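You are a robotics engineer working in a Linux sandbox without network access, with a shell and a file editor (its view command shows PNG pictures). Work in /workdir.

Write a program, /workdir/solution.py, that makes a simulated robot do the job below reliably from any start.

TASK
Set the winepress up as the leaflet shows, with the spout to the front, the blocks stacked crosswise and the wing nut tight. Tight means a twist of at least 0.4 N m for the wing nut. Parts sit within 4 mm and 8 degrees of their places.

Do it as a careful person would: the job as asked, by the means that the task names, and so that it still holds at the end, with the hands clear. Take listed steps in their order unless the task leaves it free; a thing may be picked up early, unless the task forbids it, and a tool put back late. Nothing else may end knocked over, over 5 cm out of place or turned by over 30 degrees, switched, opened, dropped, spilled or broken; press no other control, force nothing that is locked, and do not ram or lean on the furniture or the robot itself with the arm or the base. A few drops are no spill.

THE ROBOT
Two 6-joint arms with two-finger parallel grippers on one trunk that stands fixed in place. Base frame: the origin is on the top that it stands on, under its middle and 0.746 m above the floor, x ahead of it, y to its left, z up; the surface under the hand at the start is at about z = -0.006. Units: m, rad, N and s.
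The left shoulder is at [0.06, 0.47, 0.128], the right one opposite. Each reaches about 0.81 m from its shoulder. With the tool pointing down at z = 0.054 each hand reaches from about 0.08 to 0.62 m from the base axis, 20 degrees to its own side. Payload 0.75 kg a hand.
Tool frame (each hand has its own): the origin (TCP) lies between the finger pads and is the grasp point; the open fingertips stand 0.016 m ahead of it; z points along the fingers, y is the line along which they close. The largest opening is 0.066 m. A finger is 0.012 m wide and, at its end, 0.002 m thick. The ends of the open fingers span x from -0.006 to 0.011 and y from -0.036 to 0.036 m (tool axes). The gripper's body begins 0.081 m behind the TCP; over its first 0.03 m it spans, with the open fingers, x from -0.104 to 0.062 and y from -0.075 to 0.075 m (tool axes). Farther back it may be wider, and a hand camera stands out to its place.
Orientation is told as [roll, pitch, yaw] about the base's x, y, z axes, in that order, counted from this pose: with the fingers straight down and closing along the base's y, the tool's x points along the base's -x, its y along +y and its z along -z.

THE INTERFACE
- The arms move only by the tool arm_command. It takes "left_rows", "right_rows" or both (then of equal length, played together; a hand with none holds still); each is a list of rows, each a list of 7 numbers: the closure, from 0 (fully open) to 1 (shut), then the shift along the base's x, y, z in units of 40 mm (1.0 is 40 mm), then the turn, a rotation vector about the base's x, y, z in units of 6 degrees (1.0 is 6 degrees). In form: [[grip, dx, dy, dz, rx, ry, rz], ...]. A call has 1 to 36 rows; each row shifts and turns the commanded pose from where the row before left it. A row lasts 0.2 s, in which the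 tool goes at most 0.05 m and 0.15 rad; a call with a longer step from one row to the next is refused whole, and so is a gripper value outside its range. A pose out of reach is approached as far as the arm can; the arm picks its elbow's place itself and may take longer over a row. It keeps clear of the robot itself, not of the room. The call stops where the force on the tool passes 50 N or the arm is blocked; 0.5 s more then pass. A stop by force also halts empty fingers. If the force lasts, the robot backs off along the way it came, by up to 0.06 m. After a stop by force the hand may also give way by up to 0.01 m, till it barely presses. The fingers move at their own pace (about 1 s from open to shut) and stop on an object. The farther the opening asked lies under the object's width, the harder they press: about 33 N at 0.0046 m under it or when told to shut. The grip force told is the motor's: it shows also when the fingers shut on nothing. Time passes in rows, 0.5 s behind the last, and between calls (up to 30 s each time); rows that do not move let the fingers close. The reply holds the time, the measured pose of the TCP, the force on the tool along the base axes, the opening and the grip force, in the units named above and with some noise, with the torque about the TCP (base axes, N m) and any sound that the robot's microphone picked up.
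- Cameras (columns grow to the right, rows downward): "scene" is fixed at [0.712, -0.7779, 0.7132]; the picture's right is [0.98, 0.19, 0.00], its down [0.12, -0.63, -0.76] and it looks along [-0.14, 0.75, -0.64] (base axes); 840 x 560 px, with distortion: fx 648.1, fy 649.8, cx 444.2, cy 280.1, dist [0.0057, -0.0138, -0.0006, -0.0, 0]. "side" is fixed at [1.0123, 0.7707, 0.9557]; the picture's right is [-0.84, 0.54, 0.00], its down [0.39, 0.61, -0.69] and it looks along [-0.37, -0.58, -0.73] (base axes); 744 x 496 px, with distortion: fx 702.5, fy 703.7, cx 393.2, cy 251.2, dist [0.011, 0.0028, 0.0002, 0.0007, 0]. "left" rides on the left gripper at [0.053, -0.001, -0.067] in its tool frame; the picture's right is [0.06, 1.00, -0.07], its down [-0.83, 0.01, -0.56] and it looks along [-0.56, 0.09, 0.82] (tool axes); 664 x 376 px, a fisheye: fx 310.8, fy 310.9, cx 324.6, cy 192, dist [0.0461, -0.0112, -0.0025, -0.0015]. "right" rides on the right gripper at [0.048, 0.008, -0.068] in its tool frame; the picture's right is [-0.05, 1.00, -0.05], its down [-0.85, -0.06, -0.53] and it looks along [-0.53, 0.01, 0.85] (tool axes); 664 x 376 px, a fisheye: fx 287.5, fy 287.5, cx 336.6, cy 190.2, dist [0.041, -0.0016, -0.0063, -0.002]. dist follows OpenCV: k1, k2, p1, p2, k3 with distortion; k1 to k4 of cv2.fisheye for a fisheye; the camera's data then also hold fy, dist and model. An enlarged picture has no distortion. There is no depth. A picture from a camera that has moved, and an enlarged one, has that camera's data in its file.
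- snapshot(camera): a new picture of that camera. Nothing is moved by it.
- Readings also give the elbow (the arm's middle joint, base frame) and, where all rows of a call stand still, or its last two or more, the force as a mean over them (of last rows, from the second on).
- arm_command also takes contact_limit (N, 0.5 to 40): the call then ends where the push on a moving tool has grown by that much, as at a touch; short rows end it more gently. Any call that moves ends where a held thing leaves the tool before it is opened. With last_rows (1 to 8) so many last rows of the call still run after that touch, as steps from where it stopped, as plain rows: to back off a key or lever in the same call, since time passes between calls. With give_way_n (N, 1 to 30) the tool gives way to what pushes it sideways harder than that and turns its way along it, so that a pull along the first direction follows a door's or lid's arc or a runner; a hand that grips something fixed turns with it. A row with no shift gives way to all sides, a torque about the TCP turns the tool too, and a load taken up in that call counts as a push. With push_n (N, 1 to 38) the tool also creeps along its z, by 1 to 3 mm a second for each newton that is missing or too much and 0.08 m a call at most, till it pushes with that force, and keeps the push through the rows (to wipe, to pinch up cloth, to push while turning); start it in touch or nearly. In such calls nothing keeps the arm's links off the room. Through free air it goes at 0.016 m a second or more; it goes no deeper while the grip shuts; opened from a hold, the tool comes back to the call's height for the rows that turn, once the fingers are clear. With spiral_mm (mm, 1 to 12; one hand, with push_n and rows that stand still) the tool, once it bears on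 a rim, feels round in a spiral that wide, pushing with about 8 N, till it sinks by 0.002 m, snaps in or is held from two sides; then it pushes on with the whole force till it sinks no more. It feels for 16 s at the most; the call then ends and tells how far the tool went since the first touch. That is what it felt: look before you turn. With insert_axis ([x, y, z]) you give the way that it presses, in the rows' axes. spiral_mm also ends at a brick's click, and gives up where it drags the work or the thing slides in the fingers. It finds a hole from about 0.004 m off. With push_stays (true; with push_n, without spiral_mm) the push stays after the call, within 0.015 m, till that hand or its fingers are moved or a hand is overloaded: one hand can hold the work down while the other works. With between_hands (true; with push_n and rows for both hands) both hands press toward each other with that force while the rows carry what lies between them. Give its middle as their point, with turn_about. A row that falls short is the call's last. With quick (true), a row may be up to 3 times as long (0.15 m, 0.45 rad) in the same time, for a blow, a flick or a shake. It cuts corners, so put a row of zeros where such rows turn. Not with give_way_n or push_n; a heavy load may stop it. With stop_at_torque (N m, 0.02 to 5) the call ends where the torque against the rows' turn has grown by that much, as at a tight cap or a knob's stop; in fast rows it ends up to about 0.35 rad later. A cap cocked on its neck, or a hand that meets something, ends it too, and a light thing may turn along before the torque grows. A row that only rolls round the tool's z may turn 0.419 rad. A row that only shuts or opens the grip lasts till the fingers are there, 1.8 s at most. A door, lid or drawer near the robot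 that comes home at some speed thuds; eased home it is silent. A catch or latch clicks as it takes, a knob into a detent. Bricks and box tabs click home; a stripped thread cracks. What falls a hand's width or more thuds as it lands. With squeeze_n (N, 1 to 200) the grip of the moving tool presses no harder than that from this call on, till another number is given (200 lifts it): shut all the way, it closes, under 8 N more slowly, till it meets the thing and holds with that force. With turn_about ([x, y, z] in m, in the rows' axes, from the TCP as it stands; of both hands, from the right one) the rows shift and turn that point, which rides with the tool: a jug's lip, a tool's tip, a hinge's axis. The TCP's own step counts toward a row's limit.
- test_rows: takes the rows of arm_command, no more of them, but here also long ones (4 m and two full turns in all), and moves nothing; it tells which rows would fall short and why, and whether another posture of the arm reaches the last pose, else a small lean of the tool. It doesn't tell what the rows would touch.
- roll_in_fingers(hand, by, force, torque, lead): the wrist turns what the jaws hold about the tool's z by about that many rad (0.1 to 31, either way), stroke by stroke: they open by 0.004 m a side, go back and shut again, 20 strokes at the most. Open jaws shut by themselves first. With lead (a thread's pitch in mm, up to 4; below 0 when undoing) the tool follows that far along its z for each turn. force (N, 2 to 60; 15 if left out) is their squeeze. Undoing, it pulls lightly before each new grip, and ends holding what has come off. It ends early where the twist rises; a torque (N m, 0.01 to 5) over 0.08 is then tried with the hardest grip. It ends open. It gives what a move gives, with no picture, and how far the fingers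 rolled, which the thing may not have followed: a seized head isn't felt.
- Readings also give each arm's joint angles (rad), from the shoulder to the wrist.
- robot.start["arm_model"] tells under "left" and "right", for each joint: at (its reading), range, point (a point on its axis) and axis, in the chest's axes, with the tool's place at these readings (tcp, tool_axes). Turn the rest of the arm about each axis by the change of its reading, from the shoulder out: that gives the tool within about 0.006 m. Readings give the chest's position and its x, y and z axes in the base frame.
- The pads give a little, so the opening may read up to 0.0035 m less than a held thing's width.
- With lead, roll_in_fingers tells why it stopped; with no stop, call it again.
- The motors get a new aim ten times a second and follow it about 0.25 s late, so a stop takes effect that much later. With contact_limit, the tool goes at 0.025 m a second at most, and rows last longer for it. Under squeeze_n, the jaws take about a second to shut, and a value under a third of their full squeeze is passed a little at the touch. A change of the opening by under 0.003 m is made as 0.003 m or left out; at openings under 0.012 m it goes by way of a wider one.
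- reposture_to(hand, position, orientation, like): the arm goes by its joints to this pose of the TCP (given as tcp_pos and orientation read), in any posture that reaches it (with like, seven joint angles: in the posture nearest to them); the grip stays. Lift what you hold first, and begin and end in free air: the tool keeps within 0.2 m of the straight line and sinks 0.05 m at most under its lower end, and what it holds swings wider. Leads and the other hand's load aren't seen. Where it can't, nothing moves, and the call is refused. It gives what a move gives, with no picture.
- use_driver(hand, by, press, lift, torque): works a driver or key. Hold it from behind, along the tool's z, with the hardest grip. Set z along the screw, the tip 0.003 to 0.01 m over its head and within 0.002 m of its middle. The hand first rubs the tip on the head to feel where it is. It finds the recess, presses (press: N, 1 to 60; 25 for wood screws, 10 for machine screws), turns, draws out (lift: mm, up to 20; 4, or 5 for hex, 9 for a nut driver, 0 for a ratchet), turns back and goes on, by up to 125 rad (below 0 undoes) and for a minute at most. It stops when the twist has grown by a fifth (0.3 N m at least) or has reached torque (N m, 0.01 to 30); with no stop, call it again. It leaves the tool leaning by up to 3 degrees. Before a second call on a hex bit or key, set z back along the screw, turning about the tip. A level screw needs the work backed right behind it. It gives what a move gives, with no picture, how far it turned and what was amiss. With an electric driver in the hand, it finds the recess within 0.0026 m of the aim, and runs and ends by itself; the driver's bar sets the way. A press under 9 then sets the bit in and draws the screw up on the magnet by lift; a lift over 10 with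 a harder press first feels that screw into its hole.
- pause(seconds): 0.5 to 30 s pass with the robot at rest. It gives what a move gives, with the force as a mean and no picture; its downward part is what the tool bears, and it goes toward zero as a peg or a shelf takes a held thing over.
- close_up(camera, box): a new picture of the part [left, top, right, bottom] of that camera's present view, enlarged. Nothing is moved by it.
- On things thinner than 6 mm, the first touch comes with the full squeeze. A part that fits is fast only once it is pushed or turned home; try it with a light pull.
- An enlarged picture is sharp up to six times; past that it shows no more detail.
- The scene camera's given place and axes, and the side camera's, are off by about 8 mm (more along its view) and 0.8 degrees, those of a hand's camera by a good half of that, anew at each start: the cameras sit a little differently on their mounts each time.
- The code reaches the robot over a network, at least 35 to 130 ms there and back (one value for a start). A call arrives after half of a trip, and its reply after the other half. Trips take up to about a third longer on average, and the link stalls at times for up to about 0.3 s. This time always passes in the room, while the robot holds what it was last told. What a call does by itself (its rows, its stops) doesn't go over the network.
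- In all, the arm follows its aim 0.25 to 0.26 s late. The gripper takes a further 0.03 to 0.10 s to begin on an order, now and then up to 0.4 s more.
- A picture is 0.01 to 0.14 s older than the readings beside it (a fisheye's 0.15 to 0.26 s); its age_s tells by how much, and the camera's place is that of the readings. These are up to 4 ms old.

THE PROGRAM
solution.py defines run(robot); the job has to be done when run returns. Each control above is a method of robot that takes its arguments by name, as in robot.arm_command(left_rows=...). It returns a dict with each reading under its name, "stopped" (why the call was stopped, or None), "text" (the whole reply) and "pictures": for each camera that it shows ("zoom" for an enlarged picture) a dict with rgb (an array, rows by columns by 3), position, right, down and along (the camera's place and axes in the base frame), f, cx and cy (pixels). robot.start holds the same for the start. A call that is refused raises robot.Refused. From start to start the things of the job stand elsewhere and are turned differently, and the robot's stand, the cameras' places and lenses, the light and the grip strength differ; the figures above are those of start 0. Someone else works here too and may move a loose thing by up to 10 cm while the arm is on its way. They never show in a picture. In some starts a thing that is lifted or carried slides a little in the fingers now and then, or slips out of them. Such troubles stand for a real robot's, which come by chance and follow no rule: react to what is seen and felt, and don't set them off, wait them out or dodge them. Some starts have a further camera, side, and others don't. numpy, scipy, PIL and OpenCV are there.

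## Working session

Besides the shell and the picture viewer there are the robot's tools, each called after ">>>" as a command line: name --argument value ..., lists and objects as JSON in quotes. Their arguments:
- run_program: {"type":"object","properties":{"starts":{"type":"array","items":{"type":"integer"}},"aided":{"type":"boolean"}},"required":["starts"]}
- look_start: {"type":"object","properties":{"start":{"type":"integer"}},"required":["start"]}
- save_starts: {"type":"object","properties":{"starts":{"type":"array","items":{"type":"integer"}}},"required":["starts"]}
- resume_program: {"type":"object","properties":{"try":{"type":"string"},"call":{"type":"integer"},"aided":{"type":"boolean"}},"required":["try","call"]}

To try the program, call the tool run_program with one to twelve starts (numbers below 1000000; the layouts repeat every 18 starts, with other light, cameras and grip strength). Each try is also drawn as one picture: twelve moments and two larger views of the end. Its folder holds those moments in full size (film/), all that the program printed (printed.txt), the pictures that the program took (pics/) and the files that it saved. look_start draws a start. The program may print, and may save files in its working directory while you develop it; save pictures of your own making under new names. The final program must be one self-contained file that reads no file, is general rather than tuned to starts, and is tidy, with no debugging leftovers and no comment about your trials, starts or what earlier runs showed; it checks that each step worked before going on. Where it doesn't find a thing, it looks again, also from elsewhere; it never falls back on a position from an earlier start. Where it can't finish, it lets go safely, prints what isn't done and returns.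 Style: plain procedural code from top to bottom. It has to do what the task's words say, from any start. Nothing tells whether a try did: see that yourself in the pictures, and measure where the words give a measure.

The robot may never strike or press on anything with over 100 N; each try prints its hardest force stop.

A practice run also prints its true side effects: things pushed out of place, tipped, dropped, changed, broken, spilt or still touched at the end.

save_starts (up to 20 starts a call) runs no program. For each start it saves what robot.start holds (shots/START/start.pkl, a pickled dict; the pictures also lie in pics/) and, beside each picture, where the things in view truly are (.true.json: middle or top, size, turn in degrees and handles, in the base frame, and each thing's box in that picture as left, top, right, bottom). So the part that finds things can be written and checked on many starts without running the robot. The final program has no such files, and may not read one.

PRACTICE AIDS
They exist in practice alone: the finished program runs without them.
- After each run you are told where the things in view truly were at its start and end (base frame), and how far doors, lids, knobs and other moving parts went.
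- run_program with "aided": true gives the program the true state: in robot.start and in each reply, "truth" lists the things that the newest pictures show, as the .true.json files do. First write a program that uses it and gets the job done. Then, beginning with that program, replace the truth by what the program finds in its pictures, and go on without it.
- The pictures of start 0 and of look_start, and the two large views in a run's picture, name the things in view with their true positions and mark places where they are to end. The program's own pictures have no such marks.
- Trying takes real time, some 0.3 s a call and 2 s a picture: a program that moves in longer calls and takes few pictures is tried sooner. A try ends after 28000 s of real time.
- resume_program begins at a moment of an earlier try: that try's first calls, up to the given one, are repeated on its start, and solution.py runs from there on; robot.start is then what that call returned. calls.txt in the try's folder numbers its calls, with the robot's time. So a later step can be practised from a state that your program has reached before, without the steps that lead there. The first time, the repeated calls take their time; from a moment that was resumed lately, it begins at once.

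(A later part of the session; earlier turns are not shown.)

```bash
cd /workdir && cat src/h_nut.py src/z_run.py dev/cheat.py dev/hooks.py dev/tools.py dev/off.py dev/resume.py dev/ed.py dev/show.py dev/trace.py lg build.py
```

```text
# ---------------------------------------------------------------- the stand and the nut

FINGERTIP = np.array([0.0034, 0, 0.016])


def easiest_grip(name, motions):
    """The hand and grip that follow the longest run of these motions of a thing, and the length of that run."""
    level, costs = grips(name)
    tools, tree, found = place(name) @ level, obstacles(name), []
    for hand in HANDS:
        along = strain(joints_for(hand, motions[:, None] @ tools))
        runs = np.isfinite(along).cumprod(0).sum(0) * np.isfinite(strain(joints_for(hand, backed_off(tools))))
        usable = np.flatnonzero(runs > 1)
        if len(usable):
            total = costs[usable] + along[0, usable] + grip_crowding(name, place(name), hand, tools[usable], 0, tree) + 8 * (1 - runs[usable] / len(motions)) ** 2
            found.append((total.min(), hand, level[usable[total.argmin()]], runs[usable[total.argmin()]]))
    if not found:
        raise Trouble(f"the {name} is out of reach")
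    return min(found)[1:]


def wanted_shift():
    """How to slide the stand over the board so that both arms reach over its spindle, the one with the basket best."""
    shifts = np.array([(x, y, 0) for x in np.linspace(-0.12, 0.12, 25) for y in np.linspace(-0.12, 0.12, 25) if np.hypot(x, y) < 0.125])
    poses, tree = frame(shifts) @ place("stand"), obstacles("stand")
    near, far = [norm((poses[:, :3, 3] - shoulder)[:, :2]) for shoulder in sorted(SHOULDER.values(), key=lambda at: norm(at - middle_of("basket")))]
    cost = 2 * np.maximum(near - 0.58, 0) + np.maximum(far - 0.625, 0) + 0.3 * norm(shifts) + 0.015 * (norm(shifts) > 0.001)
    outline = np.vstack([skin("stand")[:300], swept((0.085, 0.05), np.arange(0, 6.3, 0.15))])
    free = np.min([tree.query(apply(frame(shifts * part) @ place("stand"), outline), distance_upper_bound=0.05)[0].min(1) for part in (0.5, 1)], 0)
    feet = apply(poses, swept((0.095 * scale(), 0), np.array([90, 210, 330]) * DEG))
    return shifts[(cost + 3 * np.maximum(0.03 - free, 0) + ~over_board(feet, 0.012).all(1)).argmin()]


def draw_stand_near():
    shift = wanted_shift()
    if norm(shift) > 0.001 and not state["seats"]:
        hand, grip, _ = easiest_grip("stand", frame(np.linspace(0, 1, 4)[:, None] * shift))
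        stand_by(other(hand), [raised(place("stand") @ grip, height) for height in (0, 0.1)])
        grasp("stand", hand, grip)
        before = tool(hand)
        glide(hand, frame(shift) @ before, 0.005)
        state["belief"]["stand"] = nudged(place("stand"), difference(tool(hand), before) * [1, 1, 0, 0, 0, 1])
        release(hand, "stand")
        loosen(["stand"], 0.004 * SLID)
        loosen(known(("board", "stand", *PARTS)), [0.003, 0.003, 0, 0, 0, 0.004])
        if not sees("stand", hand, other(hand), "scene"):
            raise Trouble("the stand is not where it was drawn to")


def cranking(turn_of_tool, angles, height=0.0):
    """Tool poses that put the shut fingertips on the circle of the nut's wings, at these azimuths."""
    return frame(place("nut")[:3, 3] + swept((0.036 * scale(), 0.0245 * scale() + height), np.array(angles))) @ turn_of_tool @ frame(-FINGERTIP)


def ready_to_crank(hands, angles):
    """Picks a hand and a turn of its tool for these azimuths, and sets its shut fingertips down at the first."""
    choices = [(hand, pointing(bearing(hand, place("nut")[:3, 3]), tilt * DEG)) for hand in hands for tilt in (25, 33, 41, 48, 55, 60)]
    costs = [strain(joints_for(hand, cranking(turned, angles)), 0.5).max() + 2 * turned[2, 2] for hand, turned in choices]
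    if np.isinf(min(costs)):
        raise Trouble("the nut is out of reach")
    hand, turn_of_tool = choices[np.argmin(costs)]
    stand_by(other(hand), cranking(turn_of_tool, angles))
    open_to(hand, FULL_OPENING)
    travel(hand, backed_off(cranking(turn_of_tool, angles)[0]))
    find_again("nut", hand)
    open_to(hand, 0)
    glide(hand, cranking(turn_of_tool, angles, 0.025)[0])
    settle(hand, cranking(turn_of_tool, angles)[0], 0.002)
    return hand, turn_of_tool


def points_nut():
    """Pushes the lying nut round until a wing points at the nearer shoulder. Tells whether there was a need."""
    hand = min(HANDS, key=lambda hand: norm(place("nut")[:3, 3] - SHOULDER[hand]))
    toward = bearing(hand, place("nut")[:3, 3]) + np.pi
    off = wrapped(heading(place("nut")) - toward, np.pi)
    if abs(off) < 25 * DEG:
        return False
    angles = toward + np.sign(off) * np.arange(abs(off) + 42 * DEG, 17 * DEG, -8 * DEG)
    hand, turn_of_tool = ready_to_crank([hand], angles)
    drive(hand, joints_for(hand, cranking(turn_of_tool, [*angles, *angles[:-4:-1]])))
    glide(hand, backed_off(tool(hand)))
    state["belief"]["nut"] = place("nut") @ about(Z, -off)
    loosen(["nut"], [0.005, 0.005, 0, 0, 0, 0.2])
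    find_again("nut", hand)
    return True


def nut_gap():
    return (inverse(place("plate")) @ place("nut"))[2, 3] - 0.023 * scale()


def follow_nut(turned, *cameras):
    """Finds the nut's wings after it was turned clockwise by about so much. Gives how far it did turn."""
    before = heading(place("nut"))
    state["belief"]["nut"] = nudged(place("nut"), np.array([0, 0, -0.002 * turned / (2 * np.pi), 0, 0, -turned]))
    loosen(["nut"], [0.0002, 0.0002, 0.0003, 0.005, 0.005, 0.25])
    loosen(stack(), [0.0007, 0.0007, 0, 0.004, 0.004, 0.01])
    if max(look(camera, middle_of("nut"), 0.09).get("nut", 0) for camera in cameras) < GOOD_MATCH:
        raise Trouble("the nut does not show on the spindle")
    return turned + wrapped(before - turned - heading(place("nut")))


def screw_down():
    """Spins the nut down to the plate by leading a wing round with the fingertips."""
    angle = heading(place("nut")) + 80 * DEG
    hand, turn_of_tool = ready_to_crank(HANDS, angle + np.arange(0, 6.3, 0.5))
    for _ in range(60):
        behind = (angle - heading(place("nut"))) % np.pi
        stroke = np.clip((nut_gap() - 0.001) / 0.002 * np.pi, 15 * DEG, 2 * np.pi)
        sweep = stroke + max(behind - 25 * DEG, 0)
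        angles = np.linspace(angle, angle - sweep, int(sweep / (10 * DEG)) + 2)[1:]
        drive(hand, joints_for(hand, cranking(turn_of_tool, angles)))
        angle = angles[-1]
        turned = follow_nut(sweep - behind + 17 * DEG, other(hand), "scene")
        if turned < 0.3 * stroke or place("stand")[2, 2] < np.cos(0.6 * DEG):
            break
    drive(hand, joints_for(hand, cranking(turn_of_tool, angle + np.array([10, 20, 30, 40]) * DEG)))
    glide(hand, backed_off(tool(hand)))
    loosen(stack(), [0.001, 0.001, 0.001, 0.02, 0.02, 0.02])
    sees("nut", hand, other(hand), "scene")


def twist_on(hand, onward):
    """The clockwise torque that the hand gives beyond the joints' friction, while they turn this way."""
    backward, forward = torque_bounds(hand, read_joints(hand))
    return (motor_torques(hand) - np.where(onward > 0, forward, backward)) @ onward


def tighten():
    """Twists the nut by its hub until the whole press begins to turn along."""
    for _ in range(4):
        pivot = frame(place("nut")[:3, 3])
        motions = pivot @ about(Z, -6 * DEG * np.arange(12)) @ inverse(pivot)
        hand, grip, run = easiest_grip("nut", motions)
        stand_by(other(hand), motions[:run] @ place("nut") @ grip)
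        grasp("nut", hand, grip)
        path, before = joints_for(hand, motions[:run] @ tool(hand)), heading(place("stand"))
        for last, joints in zip(path, path[1:]):
            drive(hand, np.linspace(last, joints, 3)[1:])
            twist_on(hand, (joints - last) / (6 * DEG))
            follow_nut(3 * DEG, "scene")
            loosen(stack()[:-1], [0, 0, 0, 0, 0, 0.04])
            look(other(hand))
            if wrapped(before - heading(place("stand"))) > 5 * DEG:
                break
        release(hand, "nut")
        sees("nut", hand, other(hand), "scene")
        if wrapped(before - heading(place("stand"))) > 4 * DEG:
            return


# ---------------------------------------------------------------- the job

def overview(hand, across):
    return frame((0.39, np.sign(SHOULDER[hand][1]) * across, 0.27)) @ pointing(0, -3 * DEG)


def run(robot):
    begin(robot)
    survey()
    draw_stand_near()
    for step in SEAT:
        fill(step)
    screw_down()
    tighten()
def survey():
    T={}; seen=list(TRUTH[0])
    for hand in HANDS: fit(prepared(state['lenses'][hand],hand),fingers(hand))
    T,s=true_poses(seen)
    for k in ('board','leaflet','stand'): assume(k,T[k][0],[.006]*3+[.001,.001,.02])
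    b=[t for t in seen if t['name']=='winepress work board'][0]['size']; state['belief']['size'][1:3]=b[0]/.81,b[1]/.308
    views=[]
    for hand in HANDS:
        for across in (.17,.4):
            travel(hand,overview(hand,across)); views.append((picture(hand),state['reply'])); seen+=[t for t in TRUTH[0] if not any(norm(np.subtract(t['centre'],u['centre']))<.004 for u in seen)]
    v=picture('scene'); seen+=[t for t in TRUTH[0] if not any(norm(np.subtract(t['centre'],u['centre']))<.004 for u in seen)]
    T,s=true_poses(seen); state['belief']['size'][0]=s
    for k in THINGS[2:]:
        p,t=T[k]; assume(k,p,[.003]*3+[.15 if t else .01]*2+[.03])
        if not t and abs(p[2,3]-T['board'][0][2,3])<.004: rest_on(k,'board',0)
    learn(v)
    for hand in HANDS: look(hand)
    for y in (-.3,0,.3): look('scene',np.array([.5,y,.02]),.2)
import pickle,time,traceback,os
LOGF=open('log.txt','w'); COUNT=[0]; CALLS=[0]; TRUTH=[None]; T0=time.time()
np.set_printoptions(precision=1,suppress=True,linewidth=220)
def log(*a): print(f"c{CALLS[0]} t{state['reply']['time']:.0f}",*a,file=LOGF,flush=True)
def mm(d): return np.r_[d[:3]*1e3,d[3:]/DEG]
def dump(name,**more):
    s={k:v for k,v in state.items() if k not in('robot','lenses','reply','views')}; s['reply']={k:v for k,v in state['reply'].items() if k not in('pictures','truth')}
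    pickle.dump(dict(state=s,truth=TRUTH[0],**more),open(name+'.pkl','wb'))
ROWS=open('rows.pkl','wb')
class Spy:
    def __init__(s,r): s.r=r; s.start=r.start; TRUTH[0]=r.start.get('truth')
    def __getattr__(s,n):
        def call(**kw):
            r=getattr(s.r,n)(**kw); CALLS[0]+=1
            if n in('snapshot','close_up'): TRUTH[0]=r.get('truth')
            for k in r:
                if 'sound' in k or 'heard' in k: log('SOUND',r[k])
            if n=='arm_command': pickle.dump((CALLS[0],kw,{k:v for k,v in r.items() if k not in('pictures','truth','text')},{h:held(h) for h in HANDS}),ROWS); ROWS.flush()
            if r['stopped']: log('STOPPED',r['stopped'])
            return r
        return call
def wrap(name,after=None,before=None):
    f=globals()[name]
    def g(*a,**k):
        if before: before(*a,**k)
        r=f(*a,**k)
        if after: after(r,*a,**k)
        return r
    globals()[name]=g
def _pic(v,*a,**k):
    if v: n=f"p{CALLS[0]:04d}"; cv2.imwrite(n+'.png',v['rgb'][...,::-1]); dump(n,view={k:x for k,x in v.items() if k not in('rgb','colours','across','down','directions')})
wrap('picture',_pic)
def versus(name):
    if not TRUTH[0] or not any(t['name']=='winepress stand' for t in TRUTH[0]): return ''
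    T=true_poses(TRUTH[0],S0[0])[0]; c=[k for k in T if kind(k)==kind(name)]
    if not c: return ''
    rel=inverse(place('stand'))@place(name); back=inverse(T['stand'][0]); mid=np.array([v[1] for v in TRUE.values() if v[0]==kind(name)][0])*S0[0]/1e3
    k=min(c,key=lambda k:norm(apply(back@T[k][0],mid)-apply(rel,mid))); t=back@T[k][0]
    return f"| {name} true {apply(t,mid)*1e3-t[:3,:3]@mid*1e3} y{heading(t)/DEG:.0f} t{T[k][1]} err {(apply(rel,mid)-apply(t,mid))*1e3} y{wrapped(heading(rel)-heading(t),np.pi)/DEG:.0f} t{np.arccos(min(rel[2,2],1))/DEG:.0f}"
FOCUS=['stand']; S0=[1]
wrap('learn',lambda m,v:log('  look',v['camera'],' '.join(f"{k.replace('finger','f').replace(' ','')[:6]}:{x*100:.0f}" for k,x in m.items()),versus(FOCUS[0]) if len(known(['stand',FOCUS[0]]))==2 else ''))
wrap('glide',lambda r,h,p,*a:log('  glide',h,mm(difference(tool(h),p))))
wrap('travel',lambda r,h,p:log('  travel',h,mm(difference(tool(h),p))))
wrap('open_to',lambda r,h,o:o==0 and log('  shut',h,reading(h,'finger_gap')))
def _pick(n,h,g): FOCUS[0]=n; log('PICK',n,h,'at',place(n)[:3,3]*1e3,'grip',apply(g,PAD)*1e3,'tilt %.0f'%(np.arccos(-g[2,2])/DEG),'wall %.0f'%(time.time()-T0))
wrap('pick',before=_pick)
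wrap('best_plan',lambda r,*a:log('PLAN %.1f'%r[0],r[1],r[5],'goal' if r[4] is not None else r[3][:3,3]*1e3))
wrap('weigh',lambda r,h:log(' mass %.3f'%state['mass'][kind(held(h))]))
for _n in ('hold_out','put_on','put_down','let_go','line_up'): wrap(_n,before=lambda *a,_n=_n:log(' '+_n))
wrap('sinks',lambda r,h,g,z:log(' sinks',r,'%.1f'%(z*1e3)))
wrap('sits',lambda r,n,g:log('SITS',r,n,mm(difference(place(n),on_stand(g))),versus(n)))
wrap('fill',before=lambda s:(log('STEP',s),dump('step_'+s,call=CALLS[0])))
_run=run
def run(robot):
    pickle.dump({k:v for k,v in robot.start.items()},open('start.pkl','wb'))
    if robot.start.get('truth') and any(t['name']=='winepress stand' for t in robot.start['truth']): S0[0]=true_poses(robot.start['truth'])[1]
    try: _run(Spy(robot))
    except Exception as e: log('FAILED',traceback.format_exc()); print('FAILED',repr(e))
    log('END wall %.0f'%(time.time()-T0)); dump('end',call=CALLS[0])
def tyaw(n): return [(t['centre'][2],t['yaw'],t['tilt']) for t in TRUTH[0] or [] if t['name']==n]
wrap('follow_nut',lambda r,t,*c:log(' nut turned %.0f of %.0f gap %.2f yaw %.0f standtilt %.2f'%(r/DEG,t/DEG,nut_gap()*1e3,heading(place('nut'))/DEG,np.arccos(min(1,place('stand')[2,2]))/DEG),tyaw('wing nut'),tyaw('winepress stand')))
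wrap('twist_on',lambda r,h,o:log(' twist %.2f'%r,np.round(motor_torques(h),2).tolist(),np.round(o,2).tolist(),reading(h,'torque').tolist(),reading(h,'finger_gap')))
for _n in ('screw_down','tighten'): wrap(_n,before=lambda *a,_n=_n:(log('STEP',_n),dump('step_'+_n,call=CALLS[0])))
DRV=open('drives.pkl','wb')
def _drv(r,h,path): pickle.dump(dict(c=CALLS[0],h=h,path=np.array(path),q=read_joints(h),aim=state['aim'][h],tau=motor_torques(h),held=held(h),w=weight(h),by=[f.name for f in traceback.extract_stack()]),DRV); DRV.flush()
wrap('drive',_drv)
TRUE={'winepress stand':('stand',[0,19.1,107.25]),'juice pan':('pan',[0,-13,14]),'pulp basket':('basket',[0,0,37.5]),'half moon board':('moon',[24.5,0,15]),'press block':('block',[0,0,10]),'pressure plate':('plate',[0,0,11.5]),'wing nut':('nut',[0,0,17]),'winepress work board':('board',[0,0,-5.75]),'winepress leaflet':('leaflet',[0,0,132.5])}
def true_poses(things,s=None):
    out={}; cnt={}
    if s is None: s=[t for t in things if t['name']=='winepress stand'][0]['size'][2]/.2145
    for t in things:
        if t['name'] in TRUE:
            k,mid=TRUE[t['name']]; cnt[k]=cnt.get(k,0)+1; n=f'{k} {cnt[k]}' if k in('moon','block') else k
            out[n]=(frame(t['centre'])@about(Z,t['yaw']*DEG)@frame(-np.array(mid)/1e3*(1 if k in('board','leaflet') else s)),t['tilt'])
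    return out,s
def overlay(view,names=None,k=1):
    im=cv2.resize(view['rgb'][...,::-1].copy(),None,fx=k,fy=k,interpolation=cv2.INTER_CUBIC)
    P,_,w,o=visible_edges(view,names or known()+fingers('left')+fingers('right'))
    for p,a in zip((project(view,P)+.5)*k-.5,w): cv2.circle(im,(int(p[0]*16),int(p[1]*16)),10,(0,255,0) if a==1 else (255,200,0),-1,cv2.LINE_AA,4)
    return im
def sheet(ims,cols,path='/workdir/tmp/a.png',w=520):
    ims=[cv2.resize(i,(w,int(i.shape[0]*w/i.shape[1])),interpolation=cv2.INTER_AREA) for i in ims]; rows=[]
    for i in range(0,len(ims),cols):
        h=max(a.shape[0] for a in ims[i:i+cols]); r=np.zeros((h,w*cols,3),np.uint8)
        for j,a in enumerate(ims[i:i+cols]): r[:a.shape[0],j*w:j*w+w]=a
        rows.append(r)
    cv2.imwrite(path,np.vstack(rows))
import os,sys,json,pickle,glob,time,types
os.system('python3 /workdir/build.py')
exec(compile(open('/workdir/dev/sol.py').read(),'/workdir/dev/sol.py','exec')); exec(compile(open('/workdir/dev/tools.py').read(),'/workdir/dev/tools.py','exec'))
np.set_printoptions(precision=2,suppress=True,linewidth=220)
def start_of(n):
    st=pickle.load(open(f'/workdir/shots/{n}/start.pkl','rb')); T=[]
    for f in glob.glob(f'/workdir/shots/{n}/pics/*.true.json'):
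        for t in json.load(open(f))['things']:
            if not any(t['centre']==u['centre'] for u in T): T.append(t)
    begin(types.SimpleNamespace(start=st)); return (st,*true_poses(T))
def fmt(m): return ' '.join(f"{k.replace(' ','')}:{v:.2f}" for k,v in m.items())
def restore(run,name):
    d=glob.glob(f'/workdir/runs/{run}')[0]; name=f'p{name:04d}' if isinstance(name,int) else name
    st=pickle.load(open(d+'/start.pkl','rb')); begin(types.SimpleNamespace(start=st)); D=pickle.load(open(f'{d}/{name}.pkl','rb')); state.update(D['state']); state['truth']=D['truth']
    if 'view' in D: return prepared(dict(D['view'],rgb=cv2.imread(f'{d}/{name}.png')[...,::-1].copy()),D['view']['camera'])
def drives(run):
    f=open(f'/workdir/runs/{run}/drives.pkl','rb'); L=[]
    while True:
        try: L.append(pickle.load(f))
        except EOFError: return L
def rows(run):
    f=open(f'/workdir/runs/{run}/rows.pkl','rb'); L=[]
    while True:
        try: L.append(pickle.load(f))
        except EOFError: return L
# resume.py RUN DUMP [extra.py ...]: builds solution.py that goes on from a dumped state
import sys,pickle,zlib,base64,os,numpy as np
run,name=sys.argv[1:3]
D=pickle.load(open(f'/workdir/runs/{run}/{name}.pkl','rb')); st=pickle.load(open(f'/workdir/runs/{run}/start.pkl','rb'))
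lenses={c:{k:(np.zeros(v.shape,np.uint8) if k=='rgb' else v) for k,v in p.items()} for c,p in st['pictures'].items()}
call=D.get('call') or int(name[1:]); st=dict(st,pictures=lenses)
blob=base64.b85encode(zlib.compress(pickle.dumps((D['state'],st,call,D['truth']))))
open('/workdir/tmp/resume_tail.py','w').write(f'''
import zlib,base64
_S,_ST,_C,_T=pickle.loads(zlib.decompress(base64.b85decode({blob!r})))
_begin=begin
def begin(robot):
    now=robot.start; robot.start=_ST; _begin(robot); state.update(_S); state['reply']=now; CALLS[0]=_C; TRUTH[0]=_T; S0[0]=scale(); pickle.dump(_ST,open('start.pkl','wb'))
def survey(): pass
''')
os.system('python3 /workdir/build.py dev/tools.py dev/hooks.py tmp/resume_tail.py '+' '.join(sys.argv[3:])); print('resume at call',call)
import re,glob
def _find(pred):
    hits=[p for p in sorted(glob.glob('/workdir/src/*.py')) if pred(open(p).read())]
    assert len(hits)==1,hits
    return hits[0],open(hits[0]).read()
def sub(a,b):
    try: p,s=_find(lambda s:a in s)
    except AssertionError as e: raise SystemExit(f'NOT UNIQUE {e}: {a}')
    assert s.count(a)==1,a
    open(p,'w').write(s.replace(a,b))
def redef(name,new):
    pat=re.compile(r'^def %s\(.*?\n\n\n|^def %s\(.*\Z'%(name,name),re.S|re.M)
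    p,s=_find(lambda s:pat.search(s)); open(p,'w').write(pat.sub(lambda m:new.strip('\n')+'\n\n\n' if new else '',s,1))
exec(open('/workdir/dev/off.py').read())
# show.py [raw] [cols=N] run call call ... run call ...
ims=[]; raw=0; cols=2; w=700
for a in sys.argv[1:]:
    if a in('raw','both'): raw=1+(a=='both')
    elif '=' in a: exec(a)
    elif '_' in a: r=a
    else:
        v=restore(r,int(a)); k=max(1,w/v['rgb'].shape[1])
        if raw: ims.append(v['rgb'][...,::-1])
        if raw!=1: print(r,a,v['camera'],fmt(learn(v))); ims.append(overlay(v,k=k))
sheet(ims,cols,w=w)
exec(open('dev/off.py').read())
# true poses of the parts on the press, in the stand's axes, whenever they change
run=sys.argv[1]; a,b=map(int,sys.argv[2:4]); last={}; S=None
for f in sorted(glob.glob(f'runs/{run}/p*.pkl')):
    c=int(f[-8:-4]); D=pickle.load(open(f,'rb'))
    if c>b: break
    if any(t['name']=='winepress stand' for t in D['truth']): T,s=true_poses(D['truth']); S=T['stand'][0]
    elif S is None: continue
    else: T=true_poses(D['truth'],s)[0]
    o=[]
    for k,(p,t) in T.items():
        r=inverse(S)@p if k!='stand' else p; v=np.r_[r[:3,3]*1e3,heading(r)/DEG,t]
        if k!='stand' and norm(v[:2])>60 or k=='board': continue
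        key=kind(k)[:3]+(f'{v[3]/90:.0f}'.replace('-2','2').replace('-0','0')+('+' if v[0]+v[1]>0 else '-')*(kind(k)=='block') if kind(k) in('moon','block') else '')
        if key not in last or norm((v-last[key])[:3])>1.4 or abs(wrapped(v[3]-last[key][3],360))>1.5 or abs(v[4]-last[key][4])>0:
            last[key]=v; o.append(f"{key}({v[0]:.1f},{v[1]:.1f},{v[2]:.0f} y{v[3]:.0f}"+(f" t{t})" if t else ')'))
    if o and c>=a: print(c,*o)
#!/bin/bash
# lg RUN FROM TO [grep]
awk -v a=$2 -v b=$3 '/^c[0-9]/{n=substr($1,2)+0} n>=a&&n<=b' /workdir/runs/$1/log.txt | sed -E 's/ t[0-9]+ +/ /; s/f[-+](left|righ):[0-9]+ ?//g; s/ +/ /g; s/\[ /[/g; s/\. /.0 /g; s/block/b/g; s/moon/m/g' | grep -E "${4:-.}" | cut -c1-200
import sys,glob
code=''.join(open(f).read() for f in sorted(glob.glob('/workdir/src/*.py')))
open('/workdir/dev/sol.py','w').write(code)
if len(sys.argv)>1:
    open('/workdir/solution.py','w').write(code+''.join('\n'+(open(a).read() if a.endswith('.py') else a+'\n') for a in sys.argv[1:] if a!='final'))
```

```bash
cd /workdir && ./lg 017_start6 440 520 | head -70; python3 dev/trace.py 017_start6 430 600
```

```text
c440 look right nut:59 b1:19 plate:69 | nut true [-0.5 0.5 200.6] y135 t0 err [-0.1 0.1 0.6] y-0 t0
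c441 look left pan:44 basket:37 m1:27 m2:21 b1:23 b2:29 b3:20 b4:30 plate:67 nut:61 | nut true [-0.5 0.5 200.6] y135 t0 err [0.2 -0.1 0.5] y-0 t0
c442 glide right [-0.4 0.1 0.0 0.3 -0.4 -0.0 ]
c442 let_go
c445 glide right [-0.7 1.0 -6.3 -0.5 0.3 0.1]
c446 look right b1:40 plate:66 nut:56 | nut true [0.5 0.3 195.6] y135 t0 err [0.4 -0.2 0.8] y1 t1
c447 look left pan:72 basket:58 m1:54 m2:43 b1:62 b2:67 b3:57 b4:49 plate:69 nut:61 | nut true [0.5 0.3 195.6] y135 t0 err [0.7 -0.4 0.6] y3 t0
c448 look scene pan:64 basket:53 m1:32 m2:52 b1:43 b2:66 b3:57 b4:66 plate:70 nut:65 | nut true [0.5 0.3 195.6] y135 t0 err [0.7 -0.6 0.6] y3 t0
c448 SITS True nut [0.1 1.3 -0.6 0.3 -0.1 2.5] | nut true [0.5 0.3 195.6] y135 t0 err [0.7 -0.6 0.6] y3 t0
c448 STEP screw_down
c450 travel right [-0.7 1.2 2.5 -0.3 0.0 0.1]
c451 look right stand:32 pan:58 basket:51 m1:29 m2:16 b1:57 b2:57 b3:38 b4:49 plate:57 nut:49 | nut true [0.5 0.3 195.6] y135 t0 err [0.7 -0.6 0.6] y3 t0
c452 travel left [-0.4 -0.0 -10.2 0.7 1.2 -0.0 ]
c453 look left nut:71 | nut true [0.5 0.3 195.6] y135 t0 err [0.7 -0.4 0.6] y3 t0
c454 shut left 0.0
c455 glide left [-1.1 -0.3 -4.0 0.3 0.1 -0.3]
c456 glide left [-0.4 0.1 0.8 0.1 -0.0 -0.1]
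c459 look right basket:73 m1:41 m2:56 b1:65 b2:74 b3:55 b4:61 plate:71 nut:63 | nut true [0.5 0.3 194.6] y143 t0 err [1.0 -0.6 -0.2] y3 t0
c460 look scene pan:72 basket:70 m1:43 m2:54 b1:55 b2:69 b3:71 b4:74 plate:68 nut:57 | nut true [0.5 0.3 194.6] y143 t0 err [0.9 -0.8 -0.3] y3 t0
c460 nut turned 353 of 352 gap 6.97 yaw -113 standtilt 0.19 [(0.219, -113.0, 0)] [(0.114, 104.0, 0)]
c463 look right pan:71 basket:82 m1:43 m2:54 b1:66 b2:75 b3:59 b4:64 plate:26 nut:59 | nut true [0.5 0.3 192.6] y137 t0 err [1.0 -0.8 -0.1] y3 t0
c464 look scene pan:80 basket:66 m1:42 m2:57 b1:57 b2:69 b3:71 b4:75 plate:27 nut:57 | nut true [0.3 -0.7 192.6] y137 t0 err [1.2 0.1 -0.1] y3 t0
c464 nut turned 366 of 359 gap 5.19 yaw -119 standtilt 0.19 [(0.217, -119.0, 0)] [(0.114, 104.0, 0)]
c467 look right pan:70 basket:80 m1:43 m2:52 b1:67 b2:73 b3:58 b4:8 plate:29 nut:55 | nut true [0.3 -0.7 190.6] y137 t0 err [1.3 0.1 0.2] y3 t0
c468 look scene pan:82 basket:67 m1:40 m2:58 b1:55 b2:70 b3:73 b4:10 plate:28 nut:57 | nut true [0.3 -0.7 190.6] y137 t0 err [1.2 0.1 0.2] y3 t0
c468 nut turned 360 of 354 gap 3.47 yaw -119 standtilt 0.22 [(0.215, -119.0, 0)] [(0.114, 104.0, 0)]
c470 look right pan:74 basket:76 m1:43 m2:54 b1:64 b2:72 b3:60 b4:7 plate:28 nut:49 | nut true [0.3 -0.7 189.6] y-76 t0 err [1.2 0.0 0.2] y3 t0
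c471 look scene pan:84 basket:67 m1:47 m2:53 b1:55 b2:67 b3:75 b4:9 plate:24 nut:51 | nut true [0.3 -0.7 189.6] y-76 t0 err [1.1 0.1 0.4] y3 t0
c471 nut turned 214 of 216 gap 2.59 yaw 28 standtilt 0.25 [(0.214, 28.0, 0)] [(0.114, 104.0, 0)]
c473 look right pan:76 basket:78 m1:44 m2:48 b1:64 b2:73 b3:58 b4:5 plate:24 nut:61 | nut true [0.3 -0.7 189.6] y137 t0 err [1.1 0.0 -0.4] y3 t0
c474 look scene pan:84 basket:66 m1:40 m2:57 b1:55 b2:71 b3:72 b4:11 plate:25 nut:57 | nut true [0.3 -0.7 189.6] y137 t0 err [1.0 -0.0 -0.3] y3 t0
c474 nut turned 147 of 146 gap 1.95 yaw -120 standtilt 0.30 [(0.214, -119.0, 0)] [(0.114, 104.0, 0)]
c476 look right pan:75 basket:75 m1:45 m2:50 b1:46 b2:72 b3:57 b4:7 plate:30 nut:58 | nut true [0.3 -0.7 188.6] y51 t0 err [0.9 0.0 0.3] y4 t0
c477 look scene pan:83 basket:67 m1:42 m2:57 b1:40 b2:66 b3:74 b4:9 plate:29 nut:60 | nut true [0.3 -0.7 188.6] y51 t0 err [0.9 0.1 0.4] y4 t0
c477 nut turned 85 of 84 gap 1.62 yaw 155 standtilt 0.30 [(0.213, 155.0, 0)] [(0.114, 104.0, 0)]
c479 look right pan:75 basket:78 m1:46 m2:50 b1:45 b2:73 b3:57 b4:5 plate:27 nut:58 | nut true [0.3 -0.7 188.6] y6 t0 err [0.9 0.2 0.1] y3 t0
c480 look scene pan:83 basket:67 m1:42 m2:57 b1:41 b2:71 b3:74 b4:11 plate:31 nut:53 | nut true [0.3 -0.7 188.6] y6 t0 err [0.8 0.2 0.2] y3 t0
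c480 nut turned 45 of 55 gap 1.41 yaw 110 standtilt 0.31 [(0.213, 110.0, 0)] [(0.114, 104.0, 0)]
c482 look right pan:75 basket:77 m1:45 m2:45 b1:49 b2:73 b3:57 b4:5 plate:28 nut:61 | nut true [0.3 -0.7 188.6] y-36 t0 err [0.9 0.2 -0.1] y3 t0
c483 look scene pan:83 basket:67 m1:43 m2:48 b1:44 b2:66 b3:72 b4:9 plate:33 nut:58 | nut true [0.3 -0.7 188.6] y-36 t0 err [0.9 0.2 -0.0 ] y3 t0
c483 nut turned 42 of 46 gap 1.20 yaw 68 standtilt 0.32 [(0.213, 68.0, 0)] [(0.114, 104.0, 0)]
c485 look right pan:74 basket:76 m1:48 m2:48 b1:51 b2:73 b3:56 b4:5 plate:29 nut:58 | nut true [0.3 -0.7 188.6] y-57 t0 err [0.8 0.1 -0.1] y4 t0
c486 look scene pan:83 basket:67 m1:44 m2:47 b1:48 b2:65 b3:73 b4:9 plate:27 nut:57 | nut true [0.3 -0.7 188.6] y-57 t0 err [0.8 0.1 -0.1] y3 t0
c486 nut turned 20 of 22 gap 1.13 yaw 47 standtilt 0.33 [(0.213, 47.0, 0)] [(0.114, 104.0, 0)]
c488 look right pan:74 basket:75 m1:45 m2:53 b1:53 b2:73 b3:55 b4:5 plate:27 nut:51 | nut true [0.3 -0.7 188.6] y-72 t0 err [0.8 0.1 -0.2] y3 t0
c489 look scene pan:84 basket:67 m1:43 m2:47 b1:50 b2:66 b3:74 b4:10 plate:29 nut:62 | nut true [0.3 -0.7 188.6] y-72 t0 err [0.8 0.1 -0.2] y3 t0
c489 nut turned 15 of 16 gap 1.08 yaw 32 standtilt 0.32 [(0.213, 32.0, 0)] [(0.114, 104.0, 0)]
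c491 look right pan:73 basket:76 m1:44 m2:56 b1:55 b2:72 b3:57 b4:6 plate:29 nut:58 | nut true [0.3 -0.7 188.6] y-85 t0 err [0.8 0.1 -0.3] y4 t0
c492 look scene pan:83 basket:66 m1:44 m2:53 b1:50 b2:66 b3:72 b4:9 plate:24 nut:55 | nut true [0.3 -0.7 188.6] y-85 t0 err [0.9 0.1 -0.3] y4 t0
c492 nut turned 12 of 16 gap 0.91 yaw 20 standtilt 0.31 [(0.213, 19.0, 0)] [(0.114, 104.0, 0)]
c494 look right pan:72 basket:78 m1:46 m2:58 b1:57 b2:74 b3:57 b4:5 plate:29 nut:61 | nut true [0.3 -0.7 188.6] y-99 t0 err [0.9 0.1 -0.4] y4 t0
c495 look scene pan:84 basket:66 m1:42 m2:55 b1:52 b2:68 b3:75 b4:10 plate:24 nut:53 | nut true [0.3 -0.7 188.6] y-99 t0 err [0.9 0.0 -0.4] y4 t0
c495 nut turned 14 of 19 gap 0.84 yaw 5 standtilt 0.31 [(0.213, 5.0, 0)] [(0.114, 104.0, 0)]
c497 look right pan:73 basket:77 m1:45 m2:57 b1:58 b2:73 b3:56 b4:6 plate:29 nut:57 | nut true [0.3 -0.7 188.6] y-112 t0 err [0.9 0.0 -0.5] y3 t0
c498 look scene pan:83 basket:67 m1:45 m2:56 b1:52 b2:69 b3:75 b4:10 plate:23 nut:58 | nut true [0.3 -0.7 188.6] y-112 t0 err [1.0 -0.0 -0.5] y3 t0
c498 nut turned 13 of 20 gap 0.73 yaw -8 standtilt 0.32 [(0.213, -8.0, 0)] [(0.114, 104.0, 0)]
c500 look right pan:73 basket:78 m1:49 m2:55 b1:59 b2:73 b3:57 b4:5 plate:30 nut:57 | nut true [0.3 -0.7 188.6] y-124 t0 err [1.0 0.0 -0.6] y3 t0
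c501 look scene pan:84 basket:66 m1:44 m2:55 b1:50 b2:68 b3:74 b4:9 plate:25 nut:61 | nut true [0.3 -0.7 188.6] y-124 t0 err [1.0 -0.0 -0.6] y3 t0
c501 nut turned 12 of 21 gap 0.68 yaw -20 standtilt 0.31 [(0.213, -20.0, 0)] [(0.114, 104.0, 0)]
c503 look right pan:74 basket:78 m1:47 m2:53 b1:59 b2:73 b3:57 b4:7 plate:29 nut:58 | nut true [0.3 -0.7 188.6] y-139 t0 err [1.0 0.0 -0.6] y2 t0
c504 look scene pan:84 basket:68 m1:45 m2:56 b1:49 b2:70 b3:74 b4:10 plate:25 nut:61 | nut true [0.3 -0.7 188.6] y-139 t0 err [0.9 0.0 -0.6] y3 t1
c504 nut turned 15 of 24 gap 0.68 yaw -35 standtilt 0.31 [(0.213, -35.0, 0)] [(0.114, 104.0, 0)]
c506 look right pan:73 basket:77 m1:48 m2:51 b1:60 b2:73 b3:55 b4:5 plate:28 nut:57 | nut true [0.3 -0.7 187.6] y-157 t0 err [1.0 0.1 0.3] y3 t1
c507 look scene pan:83 basket:68 m1:46 m2:57 b1:48 b2:71 b3:76 b4:10 plate:30 nut:58 | nut true [0.3 -0.7 187.6] y-157 t0 err [0.9 0.1 0.3] y3 t1
c507 nut turned 18 of 24 gap 0.56 yaw -53 standtilt 0.30 [(0.212, -53.0, 0)] [(0.114, 104.0, 0)]
c509 look right pan:72 basket:75 m1:48 m2:52 b1:61 b2:73 b3:54 b4:5 plate:27 nut:60 | nut true [-0.7 -0.4 187.6] y-173 t0 err [1.9 -0.1 0.2] y3 t1
c510 look scene pan:84 basket:68 m1:48 m2:57 b1:49 b2:69 b3:76 b4:10 plate:30 nut:56 | nut true [-0.7 -0.4 187.6] y-173 t0 err [1.9 -0.1 0.2] y3 t1
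c510 nut turned 16 of 21 gap 0.48 yaw -69 standtilt 0.28 [(0.212, -69.0, 0)] [(0.114, 104.0, 0)]
c512 look right pan:73 basket:78 m1:44 m2:51 b1:61 b2:73 b3:54 b4:5 plate:26 nut:63 | nut true [-0.7 -0.4 187.6] y164 t0 err [2.0 -0.1 0.2] y3 t1
c513 look scene pan:84 basket:67 m1:47 m2:58 b1:49 b2:71 b3:75 b4:9 plate:27 nut:54 | nut true [-0.7 -0.4 187.6] y164 t0 err [1.9 -0.1 0.2] y3 t1
436 nut(1.5,0.0,221 y135 t1)
440 nut(-0.5,0.5,201 y135)
446 nut(0.5,0.3,196 y135)
459 nut(0.5,0.3,195 y143)
463 pla(-0.7,-0.4,164 y-109) nut(0.5,0.3,193 y137)
464 moo2(-2.6,0.3,95 y176)
467 blo-1+(16.0,-3.6,144 y-94) nut(0.3,-0.7,191 y137)
470 nut(0.3,-0.7,190 y-76)
473 nut(0.3,-0.7,190 y137)
476 nut(0.3,-0.7,189 y51)
479 nut(0.3,-0.7,189 y6)
482 nut(0.3,-0.7,189 y-36)
485 nut(0.3,-0.7,189 y-57)
488 nut(0.3,-0.7,189 y-72)
491 blo-1+(15.1,-3.3,145 y-94) nut(0.3,-0.7,189 y-85)
494 bas(-2.7,0.0,38 y-4) nut(0.3,-0.7,189 y-99)
497 nut(0.3,-0.7,189 y-112)
500 nut(0.3,-0.7,189 y-124)
503 nut(0.3,-0.7,189 y-139)
506 nut(0.3,-0.7,188 y-157)
509 nut(-0.7,-0.4,188 y-173)
512 nut(-0.7,-0.4,188 y164)
515 nut(-0.7,-0.4,188 y147)
518 pla(-1.9,-1.2,164 y-109) nut(-0.7,-0.4,188 y133)
521 nut(-0.7,-0.4,188 y118)
524 nut(-0.7,-0.4,188 y100)
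527 nut(-0.5,0.5,188 y83)
530 nut(-0.5,0.5,188 y70)
533 nut(-0.5,0.5,188 y61)
536 nut(-0.5,0.5,188 y51)
539 nut(-0.7,-0.4,188 y38)
542 nut(-0.7,-0.4,188 y19)
545 nut(-0.7,-0.4,188 y6)
548 nut(-0.7,-0.4,187 y-9)
551 nut(-0.7,-0.4,187 y-26)
554 nut(-0.7,-0.4,187 y-42)
557 nut(-0.7,-0.4,187 y-58)
560 nut(-0.7,-0.4,187 y-70)
563 nut(-0.7,-0.4,187 y-83)
564 moo0(-2.7,-0.2,95 y-4)
566 nut(-0.7,-0.4,187 y-92)
569 sta(455.4,38.6,9 y104) bas(-1.7,-0.2,37 y-4) moo2(-2.4,1.2,94 y176) blo2-(-3.9,-21.3,124 y175) pla(-1.7,-0.2,163 y-109) nut(-0.5,0.5,187 y-97)
```

```bash
cd /workdir && python3 dev/show.py raw cols=3 w=520 017_start6 460 464 468 459 463 467 && python3 - <<'E'
exec(open('dev/off.py').read())
for c,kw,r,h in rows('017_start6'):
    if 456<c<470:
        R=np.array(kw['left_rows']); print(c,len(R),r['time'],r['left_tcp_pos'],r['left_ft_force'],r['left_joint angles'], np.abs(R[:,1:4]).max(0)*40, np.abs(R[:,4:]).max(0)*6)
for d in drives('017_start6'):
    if d['c'] in (462,): print(np.round(d['path'][::3],3))
E
```

```text
457 36 670.4 [0.478, 0.022, 0.2459] [-12.5, 16.2, -7.2] [0.833, 0.414, 0.0, 1.119, -0.052, 0.85, -0.033] [ 9.34  6.95 26.91] [2.03 1.56 0.33]
458 9 672.7 [0.4465, 0.0044, 0.251] [17.7, -17.6, 7.6] [0.911, 0.379, 0.0, 1.162, -0.134, 0.834, 0.077] [ 9.29  5.35 22.03] [1.49 1.21 0.07]
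461 36 681.3 [0.4564, 0.0047, 0.2466] [17.4, -15.1, 7.3] [0.892, 0.407, 0.0, 1.129, -0.11, 0.845, 0.056] [13.23  7.06 22.05] [1.49 1.2  0.63]
462 4 682.6 [0.4454, 0.0045, 0.2483] [18.7, -14.5, 7.7] [0.911, 0.379, 0.0, 1.171, -0.134, 0.827, 0.089] [6.14 0.97 0.17] [0.05 0.02 0.06]
465 36 691.3 [0.4554, 0.0041, 0.2457] [17.9, -15.6, 7.8] [0.892, 0.408, 0.0, 1.126, -0.101, 0.85, 0.054] [12.4   7.06 22.04] [1.49 1.2  1.08]
466 4 692.6 [0.4449, 0.0038, 0.2475] [19.1, -14.9, 8.1] [0.911, 0.379, 0.0, 1.171, -0.124, 0.829, 0.084] [6.14 0.97 0.17] [0.05 0.02 0.06]
469 26 699.3 [0.4671, 0.0587, 0.2398] [-15.1, 14.0, -7.6] [0.789, 0.286, 0.0, 1.33, 0.01, 0.768, -0.105] [11.69  7.01 16.02] [1.24 1.02 0.98]
[[-0.93  0.36  1.2   0.14  0.82 -0.1 ]
 [-0.95  0.3   1.29  0.15  0.79 -0.12]
 [-0.94  0.24  1.39  0.15  0.76 -0.12]
 [-0.92  0.19  1.46  0.13  0.74 -0.08]
 [-0.88  0.16  1.49  0.09  0.73 -0.02]
 [-0.83  0.17  1.48  0.05  0.73  0.04]
 [-0.8   0.21  1.42  0.02  0.75  0.08]
 [-0.79  0.27  1.33  0.01  0.77  0.1 ]
 [-0.79  0.34  1.24  0.01  0.81  0.09]
 [-0.82  0.39  1.15  0.04  0.83  0.05]
 [-0.85  0.42  1.11  0.07  0.85  0.01]
 [-0.89  0.42  1.11  0.1   0.85 -0.04]
 [-0.92  0.38  1.17  0.13  0.83 -0.08]]
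```

View /workdir/tmp/a.png

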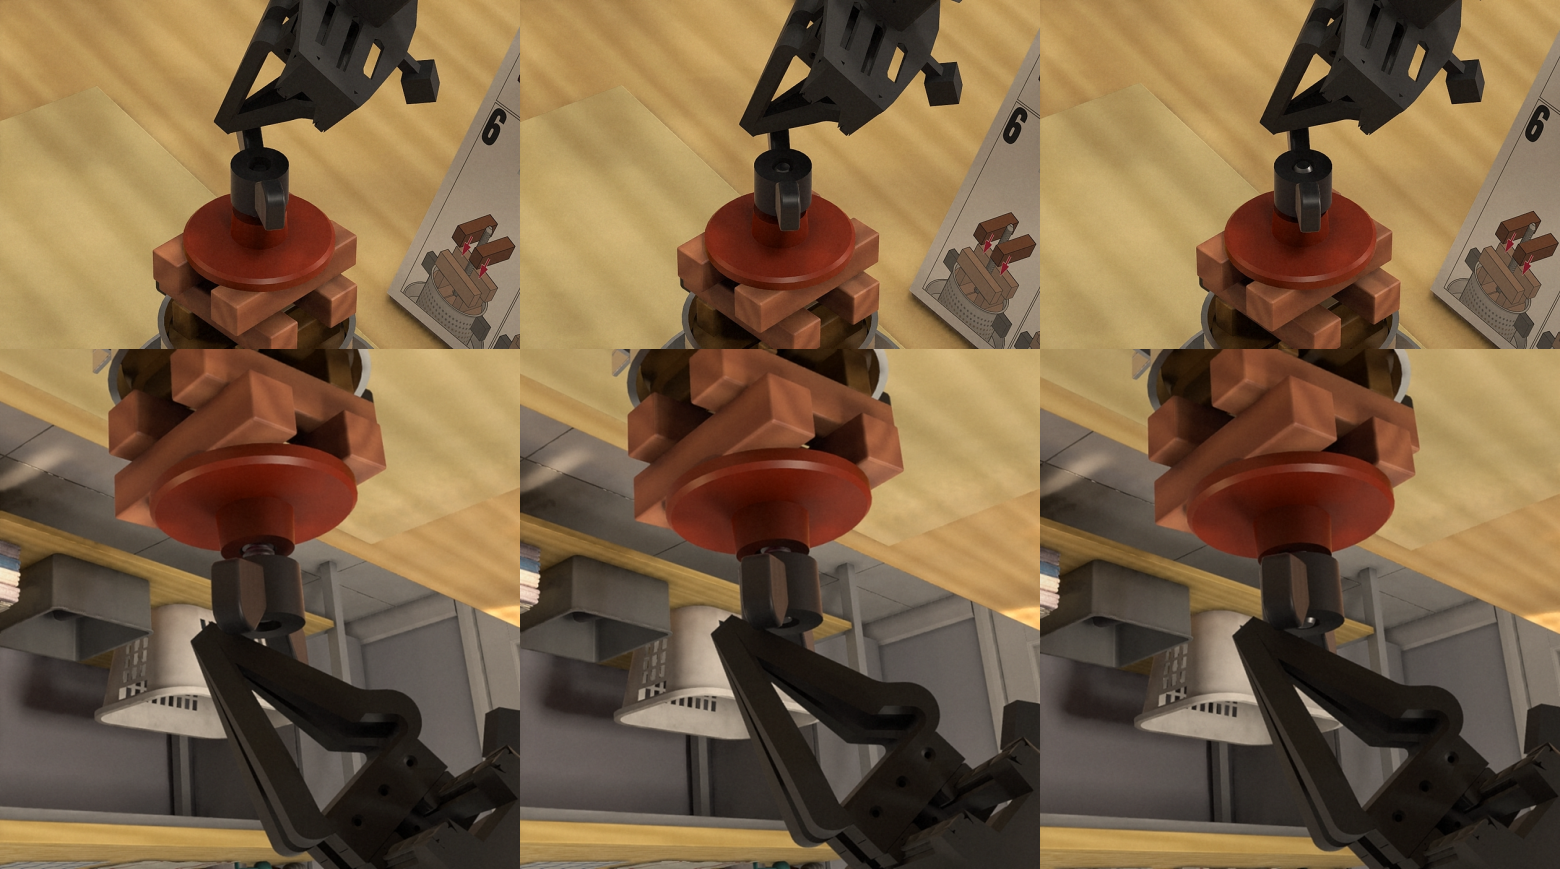

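```bash
cd /workdir && python3 - <<'E'
s=open('dev/hooks.py').read()
s=s.replace("'goal' if r[4] is not None else r[3][:3,3]*1e3","'goal' if r[4] is not None else r[3] is not None and r[3][:3,3]*1e3")
open('dev/hooks.py','w').write(s)
exec(open('dev/off.py').read())
R=[(c,kw) for c,kw,r,h in rows('017_start6') if 448<c<=469]
open('tmp/x1.py','w').write('_R='+repr(R)+'''
def tr():
    T=true_poses(TRUTH[0],S0[0])[0]; S=inverse(T['stand'][0])
    return ' '.join(f"{k[:3]}{np.round(((S@p if k!='stand' else p)[:3,3])*1e3,1).tolist()}y{heading(p)/DEG:.0f}t{t}" for k,(p,t) in T.items() if k in('stand','plate','nut') or kind(k)=='block' and (S@p)[2,3]>.135)
def run(robot):
    robot=Spy(robot); begin(robot)
    for c,kw in _R:
        if c in (461,465):
            rows=kw['left_rows']
            for i in range(0,len(rows),3):
                note(robot.arm_command(left_rows=rows[i:i+3])); picture('scene',middle_of('nut'),.1)
                log(c,i,(apply(tool('left'),FINGERTIP)-place('nut')[:3,3])*1e3,tr())
        else:
            note(robot.arm_command(**kw))
    picture('scene',middle_of('nut'),.1); log(tr())
''')
E
python3 dev/resume.py 017_start6 step_screw_down tmp/x1.py
```

```text
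resume at call 448
```

>>> resume_program --try "017_start6" --call 448 --aided true

```text
start 6: the program ran to its end; ended at 711 s after 60 calls; force stops 0; side effects: cider nut is still touched; picture: runs/018_start6/film.png
truly, at the start (base frame, m): winepress stand middle [0.452, 0.033, 0.114], turned 104.0 degrees; juice pan middle [0.437, -0.166, 0.022], turned 8.0 degrees; pulp basket middle [0.435, 0.273, 0.045], turned -140.0 degrees; half moon board middle [0.438, -0.371, 0.018], turned -17.0 degrees; half moon board middle [0.593, -0.322, 0.023], turned 42.0 degrees; press block middle [0.592, 0.207, 0.018], turned 12.0 degrees; press block middle [0.548, 0.25, 0.018], turned 8.0 degrees; press block middle [0.573, 0.326, 0.018], turned 30.0 degrees; press block middle [0.573, 0.382, 0.018], turned 7.0 degrees; pressure plate middle [0.466, 0.421, 0.019], turned 150.0 degrees; wing nut middle [0.587, -0.068, 0.025], turned -174.0 degrees; winepress leaflet middle [0.193, 0.149, 0.129], turned 92.0 degrees; winepress work board middle [0.492, 0.053, 0.002], turned 90.0 degrees
truly, at the end (base frame, m): winepress stand middle [0.437, 0.035, 0.114], turned 104.0 degrees; juice pan middle [0.469, 0.041, 0.056], turned 102.0 degrees; pulp basket middle [0.456, 0.038, 0.083], turned 100.0 degrees; half moon board middle [0.46, 0.013, 0.117], turned -80.0 degrees; half moon board middle [0.452, 0.062, 0.117], turned 99.0 degrees; press block middle [0.461, 0.009, 0.161], turned -169.0 degrees; press block middle [0.435, 0.028, 0.142], turned -79.0 degrees; press block middle [0.477, 0.041, 0.142], turned -81.0 degrees; press block middle [0.453, 0.056, 0.161], turned 11.0 degrees; pressure plate middle [0.456, 0.039, 0.183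], turned -4.0 degrees; wing nut middle [0.456, 0.04, 0.214], turned 29.0 degrees; winepress work board middle [0.492, 0.053, 0.002], turned 90.0 degrees; winepress leaflet middle [0.193, 0.149, 0.129], turned 92.0 degrees
```

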